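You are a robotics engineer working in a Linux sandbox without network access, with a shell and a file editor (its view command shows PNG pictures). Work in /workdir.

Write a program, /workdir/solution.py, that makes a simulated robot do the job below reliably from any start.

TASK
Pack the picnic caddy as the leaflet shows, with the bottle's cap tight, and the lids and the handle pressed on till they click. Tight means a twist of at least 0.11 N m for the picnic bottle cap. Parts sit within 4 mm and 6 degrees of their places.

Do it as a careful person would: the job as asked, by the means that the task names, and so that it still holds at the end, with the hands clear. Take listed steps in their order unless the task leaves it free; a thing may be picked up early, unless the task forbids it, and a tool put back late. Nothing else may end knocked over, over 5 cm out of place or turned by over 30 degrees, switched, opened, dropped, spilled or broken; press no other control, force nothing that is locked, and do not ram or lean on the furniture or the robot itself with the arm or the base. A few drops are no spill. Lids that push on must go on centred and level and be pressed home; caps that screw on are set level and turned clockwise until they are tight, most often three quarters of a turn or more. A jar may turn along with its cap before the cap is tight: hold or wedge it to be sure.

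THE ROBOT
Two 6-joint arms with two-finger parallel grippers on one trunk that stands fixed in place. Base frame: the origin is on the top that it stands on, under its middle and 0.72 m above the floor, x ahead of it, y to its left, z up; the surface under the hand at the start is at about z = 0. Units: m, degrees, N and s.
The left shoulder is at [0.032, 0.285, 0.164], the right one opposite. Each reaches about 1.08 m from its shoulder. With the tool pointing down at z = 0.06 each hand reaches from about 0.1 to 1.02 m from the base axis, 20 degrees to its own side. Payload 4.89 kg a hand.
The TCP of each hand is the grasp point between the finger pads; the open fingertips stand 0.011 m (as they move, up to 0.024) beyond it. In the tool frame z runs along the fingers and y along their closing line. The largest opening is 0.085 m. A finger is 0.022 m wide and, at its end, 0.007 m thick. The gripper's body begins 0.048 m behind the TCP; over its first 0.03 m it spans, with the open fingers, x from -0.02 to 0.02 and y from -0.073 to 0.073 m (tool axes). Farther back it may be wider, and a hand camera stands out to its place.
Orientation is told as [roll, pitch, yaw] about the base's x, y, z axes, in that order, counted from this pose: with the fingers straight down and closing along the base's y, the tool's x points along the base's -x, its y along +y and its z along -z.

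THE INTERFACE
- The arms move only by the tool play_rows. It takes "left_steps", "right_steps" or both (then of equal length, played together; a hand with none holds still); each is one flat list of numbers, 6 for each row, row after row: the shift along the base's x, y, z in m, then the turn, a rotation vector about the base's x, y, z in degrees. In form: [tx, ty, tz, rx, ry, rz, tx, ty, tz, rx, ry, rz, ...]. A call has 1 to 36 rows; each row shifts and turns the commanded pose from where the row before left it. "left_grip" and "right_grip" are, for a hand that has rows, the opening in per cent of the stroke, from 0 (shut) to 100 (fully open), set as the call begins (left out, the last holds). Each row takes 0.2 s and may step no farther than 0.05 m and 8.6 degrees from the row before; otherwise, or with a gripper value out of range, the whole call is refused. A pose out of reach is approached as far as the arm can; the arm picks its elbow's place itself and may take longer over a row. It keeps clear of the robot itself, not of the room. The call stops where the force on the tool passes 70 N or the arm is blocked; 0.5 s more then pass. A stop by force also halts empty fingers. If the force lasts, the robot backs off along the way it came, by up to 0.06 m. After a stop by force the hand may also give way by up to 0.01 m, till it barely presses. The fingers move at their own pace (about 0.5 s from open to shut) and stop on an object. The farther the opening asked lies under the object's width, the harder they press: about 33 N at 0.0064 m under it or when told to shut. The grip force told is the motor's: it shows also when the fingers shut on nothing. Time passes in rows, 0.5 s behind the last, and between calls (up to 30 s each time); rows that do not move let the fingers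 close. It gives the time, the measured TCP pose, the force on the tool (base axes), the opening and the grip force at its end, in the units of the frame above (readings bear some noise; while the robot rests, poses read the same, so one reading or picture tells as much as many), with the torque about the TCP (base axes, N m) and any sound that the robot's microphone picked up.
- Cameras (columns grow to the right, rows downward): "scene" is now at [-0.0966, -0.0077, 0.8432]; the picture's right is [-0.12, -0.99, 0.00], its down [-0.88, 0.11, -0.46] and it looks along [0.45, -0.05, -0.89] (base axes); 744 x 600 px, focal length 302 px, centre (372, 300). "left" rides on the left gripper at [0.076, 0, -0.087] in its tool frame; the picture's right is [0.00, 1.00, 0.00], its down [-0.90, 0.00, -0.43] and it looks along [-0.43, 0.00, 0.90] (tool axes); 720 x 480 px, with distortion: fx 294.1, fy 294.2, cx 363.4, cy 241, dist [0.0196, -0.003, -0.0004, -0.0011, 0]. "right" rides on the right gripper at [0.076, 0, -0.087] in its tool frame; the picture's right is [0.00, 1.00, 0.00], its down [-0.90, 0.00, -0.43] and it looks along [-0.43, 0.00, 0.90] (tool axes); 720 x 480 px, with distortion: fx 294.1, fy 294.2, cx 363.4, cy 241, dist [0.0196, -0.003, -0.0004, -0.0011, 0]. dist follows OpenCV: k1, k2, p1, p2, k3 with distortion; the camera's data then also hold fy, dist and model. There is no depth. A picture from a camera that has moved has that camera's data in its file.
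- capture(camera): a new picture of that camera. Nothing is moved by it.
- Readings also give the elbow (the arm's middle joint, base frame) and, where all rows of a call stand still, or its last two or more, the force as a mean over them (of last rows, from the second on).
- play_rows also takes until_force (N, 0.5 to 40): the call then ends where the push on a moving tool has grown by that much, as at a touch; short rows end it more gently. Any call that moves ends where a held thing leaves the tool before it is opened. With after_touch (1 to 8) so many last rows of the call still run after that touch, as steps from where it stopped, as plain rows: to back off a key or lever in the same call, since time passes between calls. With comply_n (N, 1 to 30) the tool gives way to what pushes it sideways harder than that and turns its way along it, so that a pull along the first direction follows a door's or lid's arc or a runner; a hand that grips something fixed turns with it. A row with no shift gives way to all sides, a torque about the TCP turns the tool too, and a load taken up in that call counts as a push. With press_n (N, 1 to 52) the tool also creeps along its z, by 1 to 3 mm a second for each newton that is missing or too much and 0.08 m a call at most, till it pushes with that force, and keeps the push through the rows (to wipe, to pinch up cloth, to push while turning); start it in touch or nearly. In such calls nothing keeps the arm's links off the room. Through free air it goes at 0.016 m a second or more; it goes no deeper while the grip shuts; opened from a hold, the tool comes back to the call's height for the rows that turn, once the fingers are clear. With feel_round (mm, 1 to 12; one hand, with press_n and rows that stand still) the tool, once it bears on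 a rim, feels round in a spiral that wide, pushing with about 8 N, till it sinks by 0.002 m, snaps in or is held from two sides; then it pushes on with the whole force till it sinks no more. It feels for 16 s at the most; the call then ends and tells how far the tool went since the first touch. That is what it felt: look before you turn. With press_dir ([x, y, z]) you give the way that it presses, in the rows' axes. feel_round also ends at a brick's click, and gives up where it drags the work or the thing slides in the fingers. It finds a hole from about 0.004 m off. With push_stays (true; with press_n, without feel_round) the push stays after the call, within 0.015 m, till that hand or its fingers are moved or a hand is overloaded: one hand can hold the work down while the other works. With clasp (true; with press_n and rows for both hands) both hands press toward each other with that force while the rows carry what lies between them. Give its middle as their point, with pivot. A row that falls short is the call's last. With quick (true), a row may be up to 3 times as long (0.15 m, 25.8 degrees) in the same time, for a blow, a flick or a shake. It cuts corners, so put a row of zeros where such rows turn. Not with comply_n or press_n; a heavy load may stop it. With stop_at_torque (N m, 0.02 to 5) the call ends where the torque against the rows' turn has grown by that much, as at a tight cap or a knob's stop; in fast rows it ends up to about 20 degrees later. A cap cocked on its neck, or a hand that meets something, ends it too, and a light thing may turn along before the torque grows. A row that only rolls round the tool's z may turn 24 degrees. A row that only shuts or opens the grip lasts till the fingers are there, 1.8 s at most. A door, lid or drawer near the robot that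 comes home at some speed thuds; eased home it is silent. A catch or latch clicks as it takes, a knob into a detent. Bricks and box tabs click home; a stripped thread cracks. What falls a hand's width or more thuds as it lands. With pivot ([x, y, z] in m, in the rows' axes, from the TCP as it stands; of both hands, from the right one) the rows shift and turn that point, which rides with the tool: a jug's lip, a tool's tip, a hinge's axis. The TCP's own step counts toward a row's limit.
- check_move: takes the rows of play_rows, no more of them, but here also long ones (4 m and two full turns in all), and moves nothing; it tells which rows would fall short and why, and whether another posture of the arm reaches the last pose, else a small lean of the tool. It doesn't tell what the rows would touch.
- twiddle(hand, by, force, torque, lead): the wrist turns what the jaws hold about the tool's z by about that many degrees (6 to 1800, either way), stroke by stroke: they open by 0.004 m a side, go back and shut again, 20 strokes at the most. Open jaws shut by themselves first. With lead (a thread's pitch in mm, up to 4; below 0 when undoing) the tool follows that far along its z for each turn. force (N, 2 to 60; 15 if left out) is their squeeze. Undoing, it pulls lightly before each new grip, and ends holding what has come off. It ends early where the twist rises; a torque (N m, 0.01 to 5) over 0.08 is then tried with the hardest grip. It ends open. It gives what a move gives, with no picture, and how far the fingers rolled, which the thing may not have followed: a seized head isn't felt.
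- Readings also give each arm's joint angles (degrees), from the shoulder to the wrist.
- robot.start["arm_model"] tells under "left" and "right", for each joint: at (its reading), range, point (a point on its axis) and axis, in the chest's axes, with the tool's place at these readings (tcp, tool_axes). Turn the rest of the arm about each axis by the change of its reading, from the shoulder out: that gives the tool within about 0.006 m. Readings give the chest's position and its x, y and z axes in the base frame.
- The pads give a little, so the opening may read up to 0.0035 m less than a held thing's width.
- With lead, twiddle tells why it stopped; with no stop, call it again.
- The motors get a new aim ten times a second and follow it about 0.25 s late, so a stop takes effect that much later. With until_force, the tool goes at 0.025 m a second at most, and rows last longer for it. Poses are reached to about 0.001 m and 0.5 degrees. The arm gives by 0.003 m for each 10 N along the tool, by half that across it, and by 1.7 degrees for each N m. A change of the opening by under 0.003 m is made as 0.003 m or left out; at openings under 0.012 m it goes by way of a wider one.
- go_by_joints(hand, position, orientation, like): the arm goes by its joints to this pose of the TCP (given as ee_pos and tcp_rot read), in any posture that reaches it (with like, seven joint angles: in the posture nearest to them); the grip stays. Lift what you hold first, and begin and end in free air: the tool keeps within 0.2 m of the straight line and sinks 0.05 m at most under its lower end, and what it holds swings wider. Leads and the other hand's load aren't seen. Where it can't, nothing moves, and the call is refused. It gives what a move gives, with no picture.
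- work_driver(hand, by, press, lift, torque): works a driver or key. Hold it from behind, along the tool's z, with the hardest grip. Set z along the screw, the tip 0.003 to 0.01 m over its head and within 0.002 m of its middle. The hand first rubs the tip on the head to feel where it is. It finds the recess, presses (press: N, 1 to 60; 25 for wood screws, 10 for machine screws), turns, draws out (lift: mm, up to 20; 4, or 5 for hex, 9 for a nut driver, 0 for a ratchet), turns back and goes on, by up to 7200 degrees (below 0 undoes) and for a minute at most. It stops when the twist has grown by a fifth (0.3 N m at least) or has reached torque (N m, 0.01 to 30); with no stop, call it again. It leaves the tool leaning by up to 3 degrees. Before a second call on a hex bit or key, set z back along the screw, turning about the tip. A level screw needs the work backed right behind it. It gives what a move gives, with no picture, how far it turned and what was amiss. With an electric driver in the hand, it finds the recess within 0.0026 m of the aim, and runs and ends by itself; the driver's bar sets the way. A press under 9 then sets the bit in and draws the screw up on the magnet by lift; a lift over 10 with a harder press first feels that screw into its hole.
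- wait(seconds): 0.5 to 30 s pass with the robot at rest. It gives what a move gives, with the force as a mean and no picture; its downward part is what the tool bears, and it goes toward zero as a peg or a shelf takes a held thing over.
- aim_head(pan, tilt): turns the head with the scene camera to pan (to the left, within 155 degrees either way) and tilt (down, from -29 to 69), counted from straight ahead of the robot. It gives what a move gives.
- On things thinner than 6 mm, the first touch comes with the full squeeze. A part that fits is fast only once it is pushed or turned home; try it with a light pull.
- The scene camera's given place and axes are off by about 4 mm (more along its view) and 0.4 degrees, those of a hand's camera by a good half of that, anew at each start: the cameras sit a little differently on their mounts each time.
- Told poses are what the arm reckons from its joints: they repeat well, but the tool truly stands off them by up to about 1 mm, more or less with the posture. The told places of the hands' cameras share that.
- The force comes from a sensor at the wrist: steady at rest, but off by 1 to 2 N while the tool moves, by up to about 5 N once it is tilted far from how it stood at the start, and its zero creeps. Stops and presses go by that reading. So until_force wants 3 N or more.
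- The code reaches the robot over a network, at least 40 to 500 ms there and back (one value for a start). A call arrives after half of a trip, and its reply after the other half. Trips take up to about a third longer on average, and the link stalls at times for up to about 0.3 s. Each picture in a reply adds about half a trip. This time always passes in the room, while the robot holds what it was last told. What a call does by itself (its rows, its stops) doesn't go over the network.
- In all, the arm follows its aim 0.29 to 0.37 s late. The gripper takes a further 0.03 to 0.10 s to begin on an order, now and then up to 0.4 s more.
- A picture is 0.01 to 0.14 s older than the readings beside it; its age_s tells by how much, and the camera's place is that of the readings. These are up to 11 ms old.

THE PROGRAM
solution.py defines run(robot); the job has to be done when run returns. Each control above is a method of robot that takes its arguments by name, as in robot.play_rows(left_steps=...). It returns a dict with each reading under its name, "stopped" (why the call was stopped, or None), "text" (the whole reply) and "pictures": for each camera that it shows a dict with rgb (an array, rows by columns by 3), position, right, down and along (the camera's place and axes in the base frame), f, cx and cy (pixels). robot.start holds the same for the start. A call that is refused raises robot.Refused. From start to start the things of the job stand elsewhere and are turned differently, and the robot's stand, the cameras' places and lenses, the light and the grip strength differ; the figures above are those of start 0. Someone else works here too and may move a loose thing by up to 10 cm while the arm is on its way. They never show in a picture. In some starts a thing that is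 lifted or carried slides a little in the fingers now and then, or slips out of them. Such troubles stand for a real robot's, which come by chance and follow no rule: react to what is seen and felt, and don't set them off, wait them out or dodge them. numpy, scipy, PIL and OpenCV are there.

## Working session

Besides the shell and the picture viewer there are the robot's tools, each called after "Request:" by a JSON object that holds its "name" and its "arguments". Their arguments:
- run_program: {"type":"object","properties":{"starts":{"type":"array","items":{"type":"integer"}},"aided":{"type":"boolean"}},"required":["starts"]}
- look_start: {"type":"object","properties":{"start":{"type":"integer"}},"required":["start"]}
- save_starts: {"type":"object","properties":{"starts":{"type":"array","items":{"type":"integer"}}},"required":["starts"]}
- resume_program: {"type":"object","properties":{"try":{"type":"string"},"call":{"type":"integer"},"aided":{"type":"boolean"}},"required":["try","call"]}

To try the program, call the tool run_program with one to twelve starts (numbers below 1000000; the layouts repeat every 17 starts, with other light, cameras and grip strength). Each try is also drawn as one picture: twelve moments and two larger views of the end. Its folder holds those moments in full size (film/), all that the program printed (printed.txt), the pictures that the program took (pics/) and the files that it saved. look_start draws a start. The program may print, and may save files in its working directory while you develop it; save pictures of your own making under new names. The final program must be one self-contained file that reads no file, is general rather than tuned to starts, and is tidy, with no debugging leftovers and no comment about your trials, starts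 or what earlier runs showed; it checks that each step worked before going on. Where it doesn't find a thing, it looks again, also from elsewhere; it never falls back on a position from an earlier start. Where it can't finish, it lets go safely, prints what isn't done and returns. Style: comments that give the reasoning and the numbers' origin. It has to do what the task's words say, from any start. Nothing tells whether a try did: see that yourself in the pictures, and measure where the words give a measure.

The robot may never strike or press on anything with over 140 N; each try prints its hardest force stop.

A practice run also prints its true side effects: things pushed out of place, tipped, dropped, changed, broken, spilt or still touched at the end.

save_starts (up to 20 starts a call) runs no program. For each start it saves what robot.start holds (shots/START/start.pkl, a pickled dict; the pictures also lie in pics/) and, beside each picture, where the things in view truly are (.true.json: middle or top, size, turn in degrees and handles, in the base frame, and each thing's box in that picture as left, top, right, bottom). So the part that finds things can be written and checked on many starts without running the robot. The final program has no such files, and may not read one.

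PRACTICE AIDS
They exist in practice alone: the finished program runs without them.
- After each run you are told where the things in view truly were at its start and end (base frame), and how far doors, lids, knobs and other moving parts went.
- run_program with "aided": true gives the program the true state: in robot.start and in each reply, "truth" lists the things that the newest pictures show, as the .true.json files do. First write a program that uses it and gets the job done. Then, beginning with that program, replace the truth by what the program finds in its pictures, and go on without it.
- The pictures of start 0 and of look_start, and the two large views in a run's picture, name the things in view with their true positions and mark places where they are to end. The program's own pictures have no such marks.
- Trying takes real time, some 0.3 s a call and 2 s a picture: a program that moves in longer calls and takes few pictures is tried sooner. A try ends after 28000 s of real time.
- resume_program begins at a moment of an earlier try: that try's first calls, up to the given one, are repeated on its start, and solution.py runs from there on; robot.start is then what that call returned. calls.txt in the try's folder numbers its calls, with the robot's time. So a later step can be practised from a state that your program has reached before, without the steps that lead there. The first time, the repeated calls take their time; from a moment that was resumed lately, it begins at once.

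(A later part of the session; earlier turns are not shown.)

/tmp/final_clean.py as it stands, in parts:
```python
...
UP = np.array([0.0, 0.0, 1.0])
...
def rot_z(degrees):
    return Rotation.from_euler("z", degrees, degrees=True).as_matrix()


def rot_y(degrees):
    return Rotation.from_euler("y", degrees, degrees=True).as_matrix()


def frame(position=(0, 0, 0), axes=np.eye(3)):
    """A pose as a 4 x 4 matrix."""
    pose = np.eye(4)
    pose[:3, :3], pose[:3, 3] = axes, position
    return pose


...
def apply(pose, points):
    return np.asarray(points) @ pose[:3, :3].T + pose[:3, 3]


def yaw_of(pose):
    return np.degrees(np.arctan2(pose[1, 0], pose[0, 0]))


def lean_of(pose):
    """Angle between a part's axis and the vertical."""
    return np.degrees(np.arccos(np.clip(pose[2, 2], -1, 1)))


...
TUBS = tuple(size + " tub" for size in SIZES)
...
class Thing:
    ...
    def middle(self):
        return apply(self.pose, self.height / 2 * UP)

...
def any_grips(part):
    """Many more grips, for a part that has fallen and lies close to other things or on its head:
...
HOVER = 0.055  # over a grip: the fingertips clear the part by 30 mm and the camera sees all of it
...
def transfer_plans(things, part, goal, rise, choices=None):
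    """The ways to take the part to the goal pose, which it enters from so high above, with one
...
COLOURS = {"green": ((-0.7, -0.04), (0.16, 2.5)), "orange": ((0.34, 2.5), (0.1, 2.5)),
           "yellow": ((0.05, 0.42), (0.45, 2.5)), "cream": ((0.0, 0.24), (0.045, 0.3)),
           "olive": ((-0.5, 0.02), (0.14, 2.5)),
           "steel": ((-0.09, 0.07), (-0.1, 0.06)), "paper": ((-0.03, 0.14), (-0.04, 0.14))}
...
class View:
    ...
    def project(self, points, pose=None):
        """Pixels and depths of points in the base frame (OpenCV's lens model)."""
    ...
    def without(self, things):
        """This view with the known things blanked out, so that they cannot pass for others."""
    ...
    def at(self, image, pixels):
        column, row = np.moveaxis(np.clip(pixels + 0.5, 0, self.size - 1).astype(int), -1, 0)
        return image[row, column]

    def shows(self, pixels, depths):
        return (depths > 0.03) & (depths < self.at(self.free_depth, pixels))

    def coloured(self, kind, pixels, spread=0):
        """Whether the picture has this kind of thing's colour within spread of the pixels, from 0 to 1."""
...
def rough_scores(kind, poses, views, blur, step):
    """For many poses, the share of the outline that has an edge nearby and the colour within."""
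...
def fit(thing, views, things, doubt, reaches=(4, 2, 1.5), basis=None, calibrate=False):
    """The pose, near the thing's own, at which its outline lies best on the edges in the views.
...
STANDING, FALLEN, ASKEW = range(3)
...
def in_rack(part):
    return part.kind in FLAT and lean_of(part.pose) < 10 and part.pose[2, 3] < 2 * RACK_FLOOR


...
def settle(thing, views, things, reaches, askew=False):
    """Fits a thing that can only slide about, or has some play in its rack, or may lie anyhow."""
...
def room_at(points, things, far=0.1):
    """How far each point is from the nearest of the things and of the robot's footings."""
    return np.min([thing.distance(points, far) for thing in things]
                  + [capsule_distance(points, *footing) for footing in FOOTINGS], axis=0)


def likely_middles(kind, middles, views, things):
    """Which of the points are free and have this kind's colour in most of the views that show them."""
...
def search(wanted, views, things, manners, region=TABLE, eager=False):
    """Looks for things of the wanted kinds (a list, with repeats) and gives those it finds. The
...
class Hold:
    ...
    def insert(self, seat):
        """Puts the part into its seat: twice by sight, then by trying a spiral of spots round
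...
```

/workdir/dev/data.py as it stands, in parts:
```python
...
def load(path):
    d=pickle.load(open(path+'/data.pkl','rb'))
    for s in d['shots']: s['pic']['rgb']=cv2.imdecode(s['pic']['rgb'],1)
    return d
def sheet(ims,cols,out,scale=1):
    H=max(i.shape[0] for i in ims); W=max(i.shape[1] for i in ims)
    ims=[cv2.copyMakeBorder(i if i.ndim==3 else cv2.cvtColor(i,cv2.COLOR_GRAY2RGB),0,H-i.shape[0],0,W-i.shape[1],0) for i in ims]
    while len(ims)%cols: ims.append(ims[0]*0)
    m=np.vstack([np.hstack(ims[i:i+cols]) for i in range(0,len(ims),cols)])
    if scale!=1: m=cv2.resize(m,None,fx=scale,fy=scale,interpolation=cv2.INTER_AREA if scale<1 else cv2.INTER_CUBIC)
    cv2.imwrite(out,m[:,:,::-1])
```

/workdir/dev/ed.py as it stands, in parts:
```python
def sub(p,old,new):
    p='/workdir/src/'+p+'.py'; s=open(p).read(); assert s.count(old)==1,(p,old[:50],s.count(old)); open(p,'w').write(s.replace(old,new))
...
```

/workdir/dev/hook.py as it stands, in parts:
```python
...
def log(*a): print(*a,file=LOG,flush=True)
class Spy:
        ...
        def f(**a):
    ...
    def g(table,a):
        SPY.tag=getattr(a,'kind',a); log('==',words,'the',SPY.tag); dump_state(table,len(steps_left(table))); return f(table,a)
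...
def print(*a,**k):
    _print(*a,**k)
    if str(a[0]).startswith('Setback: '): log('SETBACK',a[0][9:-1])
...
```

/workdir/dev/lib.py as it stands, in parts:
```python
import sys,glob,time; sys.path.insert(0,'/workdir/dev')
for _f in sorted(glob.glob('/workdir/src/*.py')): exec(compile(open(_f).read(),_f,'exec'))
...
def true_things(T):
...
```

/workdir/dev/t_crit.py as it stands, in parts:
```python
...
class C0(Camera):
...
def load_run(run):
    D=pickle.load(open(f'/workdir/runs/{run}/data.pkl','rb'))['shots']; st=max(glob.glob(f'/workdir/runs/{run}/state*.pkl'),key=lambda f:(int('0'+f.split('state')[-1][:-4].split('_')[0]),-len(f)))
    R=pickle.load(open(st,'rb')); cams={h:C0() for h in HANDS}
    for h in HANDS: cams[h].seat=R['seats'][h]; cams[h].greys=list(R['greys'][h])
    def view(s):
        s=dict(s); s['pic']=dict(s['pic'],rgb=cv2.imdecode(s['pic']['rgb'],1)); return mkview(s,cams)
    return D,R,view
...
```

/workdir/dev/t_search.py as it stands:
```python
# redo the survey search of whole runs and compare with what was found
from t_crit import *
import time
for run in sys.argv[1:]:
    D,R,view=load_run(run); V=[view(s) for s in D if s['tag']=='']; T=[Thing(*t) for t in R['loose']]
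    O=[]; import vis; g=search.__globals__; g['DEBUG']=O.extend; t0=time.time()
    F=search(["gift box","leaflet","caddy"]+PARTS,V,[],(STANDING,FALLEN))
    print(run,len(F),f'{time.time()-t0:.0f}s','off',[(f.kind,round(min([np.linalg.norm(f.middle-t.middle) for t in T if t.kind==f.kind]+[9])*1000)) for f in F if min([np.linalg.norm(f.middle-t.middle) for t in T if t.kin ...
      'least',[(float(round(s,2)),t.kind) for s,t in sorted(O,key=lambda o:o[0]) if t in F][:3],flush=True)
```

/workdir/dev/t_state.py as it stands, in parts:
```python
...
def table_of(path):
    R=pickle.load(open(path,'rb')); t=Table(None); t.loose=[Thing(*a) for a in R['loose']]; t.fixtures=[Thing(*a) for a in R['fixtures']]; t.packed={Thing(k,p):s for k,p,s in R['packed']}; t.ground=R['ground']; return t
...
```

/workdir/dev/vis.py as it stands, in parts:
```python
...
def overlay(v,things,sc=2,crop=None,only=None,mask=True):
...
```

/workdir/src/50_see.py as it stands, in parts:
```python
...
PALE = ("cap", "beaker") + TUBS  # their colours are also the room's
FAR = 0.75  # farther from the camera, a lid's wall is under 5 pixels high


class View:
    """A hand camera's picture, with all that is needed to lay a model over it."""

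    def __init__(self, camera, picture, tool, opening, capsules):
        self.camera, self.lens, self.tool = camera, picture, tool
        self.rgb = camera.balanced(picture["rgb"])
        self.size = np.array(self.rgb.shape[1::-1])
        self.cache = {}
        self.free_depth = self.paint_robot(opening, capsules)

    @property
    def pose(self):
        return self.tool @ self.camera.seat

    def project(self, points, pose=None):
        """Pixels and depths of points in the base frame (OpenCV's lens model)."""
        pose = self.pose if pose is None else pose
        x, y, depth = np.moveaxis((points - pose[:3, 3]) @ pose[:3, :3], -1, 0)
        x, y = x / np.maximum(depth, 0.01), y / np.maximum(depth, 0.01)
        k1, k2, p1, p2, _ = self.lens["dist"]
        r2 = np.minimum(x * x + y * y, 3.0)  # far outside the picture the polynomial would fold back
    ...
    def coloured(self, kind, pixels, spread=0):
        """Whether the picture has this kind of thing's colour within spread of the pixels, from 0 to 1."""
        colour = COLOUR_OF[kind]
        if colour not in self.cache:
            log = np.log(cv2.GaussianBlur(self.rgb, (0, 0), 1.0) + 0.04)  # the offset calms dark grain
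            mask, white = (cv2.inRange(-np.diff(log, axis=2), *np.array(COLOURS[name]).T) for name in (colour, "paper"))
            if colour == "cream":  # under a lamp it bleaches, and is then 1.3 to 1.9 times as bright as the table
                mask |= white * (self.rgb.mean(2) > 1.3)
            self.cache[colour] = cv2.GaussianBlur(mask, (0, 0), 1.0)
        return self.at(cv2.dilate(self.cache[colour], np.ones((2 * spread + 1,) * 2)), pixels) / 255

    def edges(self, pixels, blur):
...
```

```bash
cd /workdir && cat dev/t_crit.py | head -20; cat dev/t_state.py; cat > dev/t_on.py <<'EOF'
from t_crit import *
from t_state import table_of
run='037_start13'; D,R,view=load_run(run); t=table_of(f'/workdir/runs/{run}/state11.pkl')
p=[a for a in t.loose if a.kind=='small tub'][0]; t.loose.remove(p)
V=[view(D[i]) for i in (80,81,82)]
true=true_things([x for x in D[79]['truth'] if x['kind']=='small tub'])[0]
print(true.middle)
known=[x for x in t.things if x.kind!='caddy']; W=[v.without(known) for v in V]
print('likely',likely_middles('small tub',true.middle[None],W,t.things),room_at(true.middle[None],t.things))
for v in W:
    px,d=v.project(true.middle[None]); print(v.shows(px,d),v.coloured('small tub',px,4), np.diff(-np.log(v.at(v.rgb,px)+.04)))
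best=[]
for yaw in range(0,180,10):
    R_=rot_z(yaw)@rot_y(90); pose=frame(true.middle-R_[:,2]*true.height/2,R_); best.append((rough_scores('small tub',pose[None],W,3,4)[0],yaw,pose))
s,yaw,pose=max(best,key=lambda b:b[0]); print(s,yaw); th=Thing('small tub',pose); r=settle(th,W,t.things,(5,3,2,1.5),True); print(r[1:]); th.pose=r[0]
out=[]
for v in W:
    out.append(overlay(v,t.things+[th],4,(th.middle,500,500),[th]))
    m=v.cache['steel']; px=v.project(th.middle)[0].astype(int); out.append(cv2.resize(np.dstack([m[px[1]-62:px[1]+63,px[0]-62:px[0]+63]]*3),(500,500)))
sheet(out[::2]+out[1::2],3,'/tmp/a.png')
EOF
cd dev && OMP_NUM_THREADS=1 python t_on.py
```

```text
# true and false finds in the surveys of whole runs: score, oriented score, views that show it
from vis import *
class C0(Camera):
    def __init__(s): s.greys=[]
def load_run(run):
    D=pickle.load(open(f'/workdir/runs/{run}/data.pkl','rb'))['shots']; st=max(glob.glob(f'/workdir/runs/{run}/state*.pkl'),key=lambda f:(int('0'+f.split('state')[-1][:-4].split('_')[0]),-len(f)))
    R=pickle.load(open(st,'rb')); cams={h:C0() for h in HANDS}
    for h in HANDS: cams[h].seat=R['seats'][h]; cams[h].greys=list(R['greys'][h])
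    def view(s):
        s=dict(s); s['pic']=dict(s['pic'],rgb=cv2.imdecode(s['pic']['rgb'],1)); return mkview(s,cams)
    return D,R,view
def crit(t,V,T):
    per=[fit(t,[v],T,[1e-3,0,0,0,0,0],(1.5,))[1:] for v in V]
    return f"o={rough_scores(t.kind,t.pose[None],V,1,1)[0]:.2f} v={sum(n>20 for s,n in per)}"
def ring(t,V):
    a=np.radians(np.arange(0,360,15)); P=np.c_[np.cos(a),np.sin(a),0*a]*(t.bound+0.025)+t.middle*[1,1,0]; hit=n=0
    for v in V:
        px,d=v.project(P); sh=v.shows(px,d)&(d<0.75); hit+=(sh*v.coloured('small tub',px)).sum(); n+=sh.sum()
    return hit/max(n,1)
if __name__=='__main__':
# python t_state.py RUN kind : why is there no way to take it
from t_plan import *
def table_of(path):
    R=pickle.load(open(path,'rb')); t=Table(None); t.loose=[Thing(*a) for a in R['loose']]; t.fixtures=[Thing(*a) for a in R['fixtures']]; t.packed={Thing(k,p):s for k,p,s in R['packed']}; t.ground=R['ground']; return t
if __name__=='__main__':
    kind=sys.argv[2]; t=table_of(f'/workdir/runs/{sys.argv[1]}/state_{kind.replace(" ","")}.pkl'); part=[p for p in t.loose if p.kind==kind][0]; seat=seat_for(t,kind)
    print(part.middle,lean_of(part.pose),sorted((round(o.distance(apply(part.pose,part.skin)).min(),3),o.kind) for o in t.things if o is not part)[:3])
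    others=[o for o in t.things if o is not part]; P=sorted(transfer_plans(others,part,part.pose,HOVER,any_grips(part)),key=lambda p:p.cost)
    print('picks',[(p.hand[0],p.grip.lean,p.grip.twist,round(p.grip.height*1000),round(p.cost,1)) for p in P[:14]]); J={h:posture(-20,PARK_REACH,PARK_HEIGHT,90) for h in HANDS}
    for n,(stop,ch) in enumerate(itertools.islice(stopovers(t,part,seat),14)): print(n,stop.pose[:3,3],round(lean_of(stop.pose)),best(t,[part],stop.pose,stop.rise,J,ch)[1],flush=True)
[0.363 0.01  0.057]
likely [ True] [0.021]
[ True] [1.] [[-0.021 -0.007]]
[ True] [1.] [[0.024 0.031]]
[ True] [1.] [[0.021 0.044]]
0.20570820097198986 50
(np.float64(0.23313585885336346), 244)
```

View /tmp/a.png

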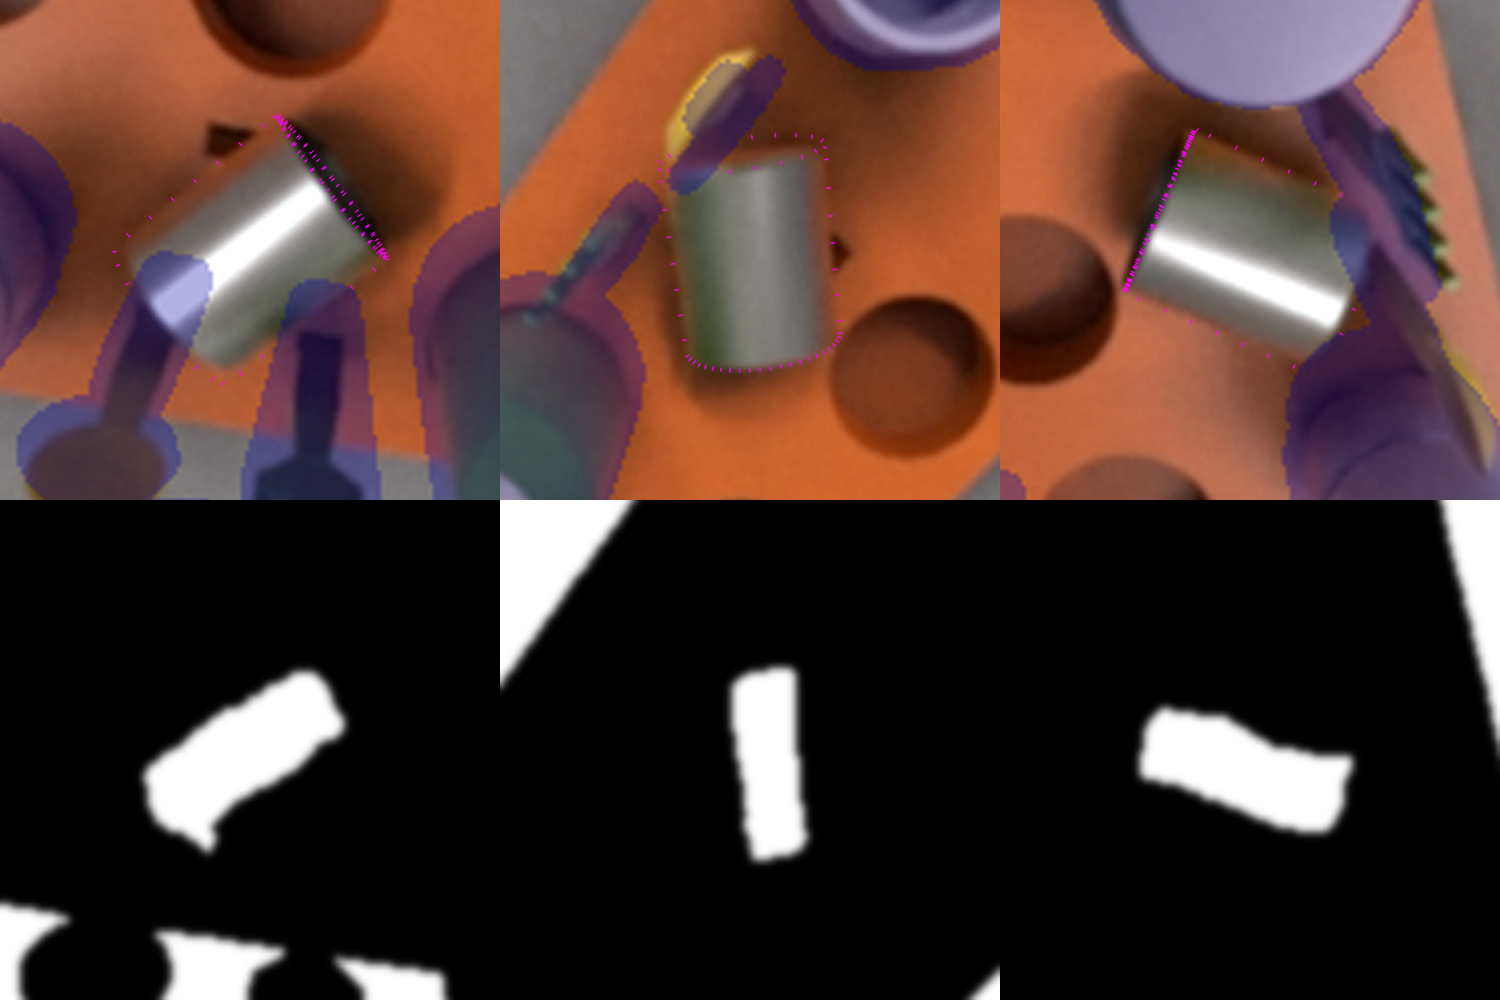

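```bash
cd /workdir && cp -r src src_bak10 && cat dev/ed.py && cat > /tmp/e1.py <<'EOF'
import sys; sys.path.insert(0,'/workdir/dev')
from ed import *
sub('50_see','''            log = np.log(cv2.GaussianBlur(self.rgb, (0, 0), 1.0) + 0.04)  # the offset calms dark grain
            mask, white = (cv2.inRange(-np.diff(log, axis=2), *np.array(COLOURS[name]).T) for name in (colour, "paper"))
            if colour == "cream":  # under a lamp it bleaches, and is then 1.3 to 1.9 times as bright as the table
                mask |= white * (self.rgb.mean(2) > 1.3)
            self.cache[colour] = cv2.GaussianBlur(mask, (0, 0), 1.0)
        return self.at(cv2.dilate(self.cache[colour], np.ones((2 * spread + 1,) * 2)), pixels) / 255
''','''            self.cache[colour] = cv2.GaussianBlur(colour_mask(self.rgb, colour), (0, 0), 1.0)
        return self.at(cv2.dilate(self.cache[colour], square(spread)), pixels) / 255
''')
sub('50_see','''FAR = 0.75  # farther from the camera, a lid's wall is under 5 pixels high
''','''FAR = 0.75  # farther from the camera, a lid's wall is under 5 pixels high


def square(reach):
    """The pixels within so many of the middle one."""
    return np.ones((2 * reach + 1,) * 2)


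def colour_mask(rgb, colour):
    """Where a balanced picture shows this colour, in whatever light."""
    ratios = -np.diff(np.log(cv2.GaussianBlur(rgb, (0, 0), 1.0) + 0.04), axis=2)  # the offset calms dark grain

    def plain(name):
        return cv2.inRange(ratios, *np.array(COLOURS[name]).T)

    mask = plain(colour)
    if colour == "cream":  # under a lamp it bleaches, and is then 1.3 to 1.9 times as bright as the table
        mask |= plain("paper") * (rgb.mean(2) > 1.3)
    if colour in ("olive", "steel"):  # over the caddy the fork reads as yellow, and steel is grey only in its middle
        caddy = cv2.morphologyEx(plain("orange"), cv2.MORPH_CLOSE, square(30))
        mask |= caddy & plain("yellow") if colour == "olive" else cv2.dilate(caddy & mask, square(12))
    return mask
''')
EOF
python /tmp/e1.py && cd dev && cat >> t_on.py <<'EOF'
t0=time.time(); g=search.__globals__; O=[]; _c=candidates
def cand(*a):
    r=_c(*a); O.extend(r); return r
g['candidates']=cand
print([(f.middle,lean_of(f.pose),yaw_of(f.pose)) for f in search(['small tub'],V,t.things,(STANDING,FALLEN,ASKEW),true.middle[:2]+np.array([[-0.2],[0.2]]),True)],time.time()-t0)
print([(float(round(s,2)),(x.middle*1000).round().tolist(),round(lean_of(x.pose))) for s,x in sorted(O,key=lambda o:-o[0])[:5]])
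t.loose.append(th); part=th
others=[o for o in t.things if o is not part]; P=sorted(transfer_plans(others,part,part.pose,HOVER,any_grips(part)),key=lambda p:p.cost)
print('picks',[(p.hand[0],p.grip.lean,p.grip.twist,round(p.grip.height*1000),round(p.cost,1)) for p in P[:14]])
EOF
OMP_NUM_THREADS=1 python t_on.py
```

```text
def sub(p,old,new):
    p='/workdir/src/'+p+'.py'; s=open(p).read(); assert s.count(old)==1,(p,old[:50],s.count(old)); open(p,'w').write(s.replace(old,new))
def between(p,a,b,new):
    p='/workdir/src/'+p+'.py'; s=open(p).read(); assert s.count(a)==1,(a,s.count(a)); i=s.index(a); j=s.index(b,i) if b else len(s); open(p,'w').write(s[:i]+new+s[j:])
[0.363 0.01  0.057]
likely [ True] [0.021]
[ True] [1.] [[-0.021 -0.007]]
[ True] [1.] [[0.024 0.031]]
[ True] [1.] [[0.021 0.044]]
0.35928449286100256 50
(np.float64(0.6219073603479427), 245)
[(array([0.506, 0.079, 0.044]), np.float64(94.47247318880707), np.float64(89.1871729195132))] 30.492623805999756
[(0.35, [506.0, 79.0, 44.0], 94), (0.34, [378.0, -6.0, 57.0], 73), (0.32, [377.0, -2.0, 64.0], 100), (0.25, [497.0, 76.0, 66.0], 71), (0.17, [171.0, 81.0, 25.0], 0)]
picks []
```

```bash
cd /workdir && cat > /tmp/e2.py <<'EOF'
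import sys; sys.path.insert(0,'/workdir/dev')
from ed import *
sub('50_see','''    if colour in ("olive", "steel"):  # over the caddy the fork reads as yellow, and steel is grey only in its middle
        caddy = cv2.morphologyEx(plain("orange"), cv2.MORPH_CLOSE, square(30))
        mask |= caddy & plain("yellow") if colour == "olive" else cv2.dilate(caddy & mask, square(12))
''','''    if colour == "olive":  # next to the caddy it is lit orange, and reads as a dark yellow
        mask |= plain("yellow") * (rgb.mean(2) < 0.8) & cv2.dilate(plain("orange"), square(10))
''')
EOF
python /tmp/e2.py && cd dev && cat > t_fork.py <<'EOF'
# shares of the stored single-view fits of the fork, before and now
from t_crit import *
for run in sys.argv[1:]:
    D,R,view=load_run(run); out=[]
    for i,s in enumerate(D):
        F=[f for f in s.get('fits',[]) if f['kind']=='fork']
        if not F: continue
        v=view(s); T=[Thing(*t) for t in s['things'] if t[0]!='fork']; res=[]
        for f in F:
            p,sh,n=fit(Thing('fork',f['before']),[v],T,f['doubt'],(5,3,2,1.5),f['basis']); res.append((sh,p))
        sh,p=max(res,key=lambda r:r[0]); b=max(F,key=lambda f:f['share']); m=apply(p,0.068*UP)
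        tr=[np.linalg.norm(m-np.array(t['centre']))*1000 for t in s['truth'] if t['kind']=='fork']
        tb=[np.linalg.norm(apply(b['after'],0.068*UP)-np.array(t['centre']))*1000 for t in s['truth'] if t['kind']=='fork']
        out.append(f"{i}:{b['share']:.2f}>{sh:.2f}"+(f"({tb[0]:.1f}>{tr[0]:.1f})" if tr else f"[{np.linalg.norm(p[:3,3]-b['after'][:3,3])*1000:.1f}]"))
    print(run,' '.join(out),flush=True)
EOF
OMP_NUM_THREADS=1 python t_fork.py $(cd ../runs; ls -d 031* 035* 036* 037*)
```

```text
031_start100 48:0.66>0.66[0.1] 49:0.66>0.66[0.1] 50:0.18>0.50[0.1] 52:0.20>0.58[0.1]
031_start101 48:0.76>0.76[0.0] 49:0.71>0.71[0.0] 50:0.54>0.89[0.3] 52:0.70>0.72[0.0]
031_start87 52:0.73>0.65[0.5] 53:0.82>0.82[0.0] 54:0.38>0.78[0.1] 56:0.15>0.64[0.0]
031_start90 47:0.69>0.69[0.0] 48:0.79>0.79[0.0] 49:0.27>0.54[0.1] 51:0.34>0.73[0.0]
031_start96 52:0.68>0.68[0.0] 53:0.74>0.74[0.0] 54:0.26>0.65[1.1] 56:0.33>0.59[0.0]
031_start99 48:0.70>0.71[0.0] 49:0.69>0.67[0.0] 50:0.20>0.57[0.2] 52:0.38>0.70[0.0]
035_start10 58:0.65>0.65(1.2>1.2) 59:0.65>0.65(1.3>1.3)
035_start2 72:0.82>0.78(1.6>1.7) 73:0.85>0.79(1.5>1.5) 78:0.76>0.71(1.5>0.7) 79:0.77>0.76(1.5>1.5) 80:0.67>0.67(3.2>3.2) 81:0.70>0.68(3.3>3.1) 82:0.89>0.89(1.1>1.1) 84:0.32>0.66(1.2>1.1) 85:0.34>0.60(1.9>1.2) 86:0.29>0.74(0.8>0.8) 88:0.37>0.64(1.1>1.1)
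035_start6 68:0.85>0.85(1.4>1.4) 69:0.78>0.76(1.3>1.4) 74:0.89>0.89(4.1>4.1) 75:0.87>0.84(4.1>4.1) 76:0.16>0.53(5.0>4.9) 78:0.29>0.68(1.2>1.2)
035_start7 58:0.71>0.79[0.3] 59:0.76>0.76[0.0]
035_start9 62:0.78>0.77(1.1>1.1) 63:0.80>0.80(1.1>1.1) 64:0.19>0.56(1.2>1.6) 66:0.37>0.71(1.4>1.4)
036_start11 85:0.71>0.71(1.1>1.1) 86:0.71>0.63(1.1>1.1) 91:0.77>0.68(1.8>1.9) 92:0.78>0.72(1.9>2.0) 93:0.23>0.63(1.1>0.4) 95:0.34>0.70(1.4>1.4)
036_start13 
036_start17 55:0.85>0.80(1.8>1.7) 56:0.76>0.75(1.9>1.9) 61:0.64>0.63(2.9>0.8) 62:0.65>0.64(2.7>2.7) 63:0.89>0.89(1.9>1.9) 65:0.21>0.73(0.6>0.6)
036_start5 62:0.65>0.56(1.0>1.1) 63:0.76>0.57(0.9>1.0) 68:0.63>0.26(0.4>2.3) 69:0.66>0.65(0.3>0.3) 70:0.38>0.76(0.9>0.7) 72:0.33>0.74(1.2>1.2)
037_start10 74:0.60>0.60(1.4>1.4) 75:0.64>0.64(1.2>1.2) 80:0.68>0.64(3.5>0.9) 81:0.68>0.67(3.8>3.8) 82:0.60>0.57(0.5>1.3) 83:0.63>0.63(0.6>0.7) 84:0.86>0.86(0.3>0.3) 86:0.16>0.59(0.9>0.9) 87:0.14>0.59(1.0>1.0) 88:0.15>0.58(1.2>1.2) 90:0.25>0.59(1.3>1.3)
037_start13 60:0.67>0.67(1.3>1.4) 61:0.79>0.79(1.3>1.3) 66:0.61>0.61(1.0>1.1) 67:0.58>0.58(1.4>0.6) 68:0.59>0.58(2.4>2.4) 69:0.52>0.52(1.2>2.6) 70:0.39>0.47(1.6>2.8) 72:0.45>0.81(2.0>1.5) 73:0.42>0.74(2.1>1.6) 74:0.44>0.81(1.4>2.0) 76:0.15>0.65(2.4>1.2)
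037_start17 60:0.85>0.80(2.1>2.0) 61:0.75>0.72(2.2>2.0) 66:0.68>0.67(1.9>1.9) 67:0.67>0.67(2.0>2.0) 68:0.81>0.81(0.7>0.7) 70:0.10>0.53(0.7>1.0) 71:0.11>0.51(0.8>1.0)
037_start7 68:0.65>0.55(0.7>1.2) 69:0.78>0.78(0.8>0.8) 74:0.71>0.35(0.8>0.1) 75:0.76>0.73(0.4>0.6) 76:0.30>0.84(1.2>1.1) 78:0.40>0.75(2.4>2.5)
```

```bash
cd /workdir/dev && cat > t_marg.py <<'EOF'
from t_crit import *
import collections
S=collections.defaultdict(list)
for run in sys.argv[1:]:
    D=pickle.load(open(f'/workdir/runs/{run}/data.pkl','rb'))['shots']
    for i,s in enumerate(D):
        by=collections.defaultdict(list)
        for f in s.get('fits',[]):
            d=tuple(np.round(f['doubt'],2)); role='packed' if d in((1.5,1.5,.3,.2,.2,0),(.3,.3,.3,1.5,.3,1)) else 'caddy' if f['kind']=='caddy' else 'loose' if d[0] in(0,6) else 'cap' if d[:3]==(1,1,3) else 'hand'
            by[f['kind'],role].append((f['share'],f['n']))
        for k,v in by.items(): S[k].append(max(v))
for k in sorted(S): 
    v=sorted(S[k]); print(k,len(v),' '.join(f'{a:.2f}/{n}' for a,n in v[:6]),'| med',round(v[len(v)//2][0],2))
EOF
OMP_NUM_THREADS=1 python t_marg.py $(cd ../runs; ls -d 031* 027* 035* 036* 037*)
```

```text
('beaker', 'hand') 48 0.45/75 0.59/76 0.62/76 0.65/73 0.65/74 0.66/76 | med 0.76
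('beaker', 'loose') 137 0.01/106 0.01/106 0.02/106 0.02/106 0.09/106 0.42/106 | med 0.86
('beaker', 'packed') 70 0.30/66 0.73/69 0.74/66 0.77/66 0.77/97 0.78/98 | med 0.84
('bottle', 'hand') 24 0.23/102 0.31/91 0.35/92 0.40/101 0.41/102 0.44/100 | med 0.47
('bottle', 'loose') 64 0.43/52 0.46/52 0.47/54 0.49/53 0.52/127 0.52/127 | med 0.66
('bottle', 'packed') 47 0.40/93 0.43/91 0.45/112 0.46/80 0.47/91 0.48/94 | med 0.55
('caddy', 'caddy') 828 0.55/95 0.56/134 0.56/90 0.57/114 0.58/122 0.58/115 | med 0.85
('cap', 'cap') 23 0.66/60 0.72/61 0.74/61 0.77/61 0.79/60 0.81/60 | med 0.88
('cap', 'hand') 23 0.70/38 0.72/38 0.74/39 0.75/38 0.75/38 0.76/39 | med 0.79
('cap', 'loose') 75 0.05/60 0.68/61 0.69/61 0.72/60 0.74/60 0.74/60 | med 0.84
('cap', 'packed') 69 0.70/60 0.77/60 0.78/60 0.79/60 0.79/61 0.80/60 | med 0.92
('fork', 'hand') 24 0.15/31 0.16/33 0.18/35 0.19/37 0.20/32 0.23/35 | med 0.37
('fork', 'loose') 77 0.10/48 0.11/48 0.14/39 0.16/39 0.21/49 0.32/39 | med 0.69
('fork', 'packed') 18 0.15/39 0.15/39 0.20/49 0.25/26 0.29/49 0.33/39 | med 0.34
('handle', 'hand') 26 0.32/66 0.38/65 0.39/64 0.48/62 0.48/62 0.48/62 | med 0.7
('handle', 'loose') 61 0.41/109 0.43/125 0.46/124 0.47/133 0.48/103 0.48/76 | med 0.7
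('handle', 'packed') 12 0.30/71 0.30/88 0.33/69 0.34/61 0.35/66 0.35/87 | med 0.38
('large lid', 'hand') 20 0.62/44 0.65/44 0.65/44 0.65/44 0.66/43 0.67/44 | med 0.7
('large lid', 'loose') 60 0.56/58 0.57/58 0.61/58 0.64/58 0.65/58 0.66/57 | med 0.76
('large tub', 'hand') 19 0.39/72 0.44/76 0.45/74 0.46/76 0.47/72 0.50/73 | med 0.52
('large tub', 'loose') 50 0.48/106 0.48/105 0.51/105 0.51/106 0.52/105 0.52/105 | med 0.67
('large tub', 'packed') 39 0.08/55 0.15/55 0.17/54 0.18/53 0.20/55 0.21/92 | med 0.27
('medium lid', 'hand') 22 0.52/42 0.52/42 0.57/42 0.60/40 0.62/40 0.63/41 | med 0.67
('medium lid', 'loose') 67 0.01/58 0.47/58 0.50/20 0.58/20 0.58/20 0.60/20 | med 0.74
('medium tub', 'hand') 19 0.39/71 0.45/69 0.47/73 0.48/75 0.49/70 0.50/71 | med 0.56
('medium tub', 'loose') 58 0.32/105 0.35/105 0.38/105 0.39/103 0.43/103 0.45/103 | med 0.69
('medium tub', 'packed') 41 0.00/0 0.12/88 0.16/53 0.20/53 0.22/88 0.24/76 | med 0.31
('small lid', 'hand') 21 0.53/40 0.53/40 0.54/40 0.55/41 0.59/41 0.60/41 | med 0.63
('small lid', 'loose') 64 0.01/58 0.63/58 0.65/58 0.66/58 0.66/58 0.66/58 | med 0.81
('small lid', 'packed') 3 0.61/58 0.68/59 0.73/58 | med 0.68
('small tub', 'hand') 20 0.37/31 0.44/70 0.48/77 0.51/71 0.52/70 0.52/70 | med 0.56
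('small tub', 'loose') 80 0.14/56 0.21/95 0.27/95 0.43/102 0.46/104 0.46/102 | med 0.68
('small tub', 'packed') 40 0.23/86 0.24/56 0.25/56 0.25/56 0.26/55 0.27/86 | med 0.33
('spoon', 'hand') 23 0.31/37 0.48/36 0.52/36 0.55/36 0.58/37 0.61/39 | med 0.67
('spoon', 'loose') 67 0.48/62 0.48/65 0.48/65 0.48/65 0.49/65 0.49/63 | med 0.56
('spoon', 'packed') 21 0.16/63 0.24/63 0.25/63 0.29/60 0.32/63 0.32/60 | med 0.34
```

```bash
cd /workdir && grep -l "is not in its place" runs/0{2[4-9],3}*/log.txt; cd dev; cat > t_marg2.py <<'EOF'
from t_crit import *
for run in sys.argv[1:]:
    D=pickle.load(open(f'/workdir/runs/{run}/data.pkl','rb'))['shots']; o=[]
    for i,s in enumerate(D):
        for f in s.get('fits',[]):
            d=tuple(np.round(f['doubt'],2))
            if d in((1.5,1.5,.3,.2,.2,0),(.3,.3,.3,1.5,.3,1)) and f['kind']==s['tag'] and (f['kind'] in TUBS or f['kind']=='spoon'): o.append(f"{f['kind'][:2]}{i}:{f['share']:.2f}")
    print(run,*o)
EOF
OMP_NUM_THREADS=1 python t_marg2.py $(cd ../runs; ls -d 031* 027* 035* 036* 037*)
```

```text
027_start69 sp59:0.48 sm69:0.31 me74:0.29 la79:0.32
027_start73
027_start76 sp59:0.33 sm71:0.37 me76:0.25 la81:0.25
027_start77 sp52:0.34 sm62:0.23 me72:0.22 la77:0.23
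027_start78 sp47:0.29 sm57:0.37 me62:0.32 la67:0.25
031_start100 sp47:0.34 sm59:0.37 me64:0.33 la69:0.74
031_start101 sp47:0.47 sm57:0.30 me62:0.33 la67:0.29
031_start87 sp51:0.36 sm68:0.38 me73:0.33 la78:0.31
031_start90 sp46:0.24 sm56:0.35 me61:0.28 la66:0.33
031_start96 sp51:0.45 sm61:0.28 me66:0.69 la71:0.24
031_start99 sp47:0.32 sm57:0.33 me62:0.30 la67:0.30
035_start10 sp57:0.25 sm68:0.34 me73:0.33 la86:0.27
035_start2 sp71:0.38 sm105:0.36 me110:0.27 la115:0.27
035_start6 sp67:0.32 sm83:0.74 me88:0.25 la93:0.86
035_start7 sp57:0.37 sm68:0.28 me99:0.66 la104:0.30
035_start9 sp61:0.44 sm96:0.43 me101:0.58 la121:0.28
036_start11 sp84:0.42 sm112:0.62 me117:0.75 la122:0.27
036_start13
036_start17
036_start5 sp61:0.34 sm77:0.31 me90:0.25 la95:0.33
037_start10 sp73:0.16 sm95:0.35 me100:0.31 la105:0.21
037_start13 sp59:0.55
037_start17 sp59:0.34
037_start7 sp67:0.40 sm142:0.35 me147:0.27 la152:0.32
```

```bash
cd /workdir/dev && ls ../runs/037_start17/*.pkl | tr '\n' ' '; cat > t_on2.py <<'EOF'
from t_crit import *
from t_state import table_of
run='037_start17'; D,R,view=load_run(run); t=table_of(f'/workdir/runs/{run}/state12.pkl')
p=[a for a in t.loose if a.kind=='fork'][0]; t.loose.remove(p)
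V=[view(D[i]) for i in (72,73,74)]
print([(f.middle,lean_of(f.pose),yaw_of(f.pose),in_rack(f)) for f in search(['fork'],V,t.things,(STANDING,FALLEN,ASKEW),np.array([0.32,-0.074])+np.array([[-0.2],[0.2]]),True)],[x['centre'] for x in D[74]['truth'] if x['kind']=='fork'])
EOF
export OMP_NUM_THREADS=1; python t_on2.py; (timeout 550 python t_search.py 031_start100 031_start101 031_start87 036_start5 037_start10 > /tmp/s1.txt 2>&1 &  timeout 550 python t_search.py 031_start90 031_start96 031_start99 037_start13 037_start17 > /tmp/s2.txt 2>&1; wait; cat /tmp/s1.txt /tmp/s2.txt)
```

```text
../runs/037_start17/data.pkl ../runs/037_start17/state12.pkl ../runs/037_start17/state12_275.pkl ../runs/037_start17/state13.pkl ../runs/037_start17/state13_230.pkl ../runs/037_start17/state14.pkl ../runs/037_start17/state15.pkl ../runs/037_start17/state16.pkl ../runs/037_start17/state17.pkl ../runs/037_start17/state18.pkl ../runs/037_start17/state18_90.pkl [(array([ 0.314, -0.074,  0.074]), np.float64(9.543170449777849), np.float64(86.30595539930394), np.True_)] [[0.312, -0.074, 0.074]]
031_start100 16 54s off [] least []
031_start101 16 51s off [] least []
031_start87 16 54s off [] least []
036_start5 16 52s off [] least []
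037_start10 16 54s off [] least []
031_start90 16 44s off [] least []
031_start96 16 51s off [] least []
031_start99 16 51s off [] least []
037_start13 16 60s off [] least []
037_start17 16 54s off [] least []
```

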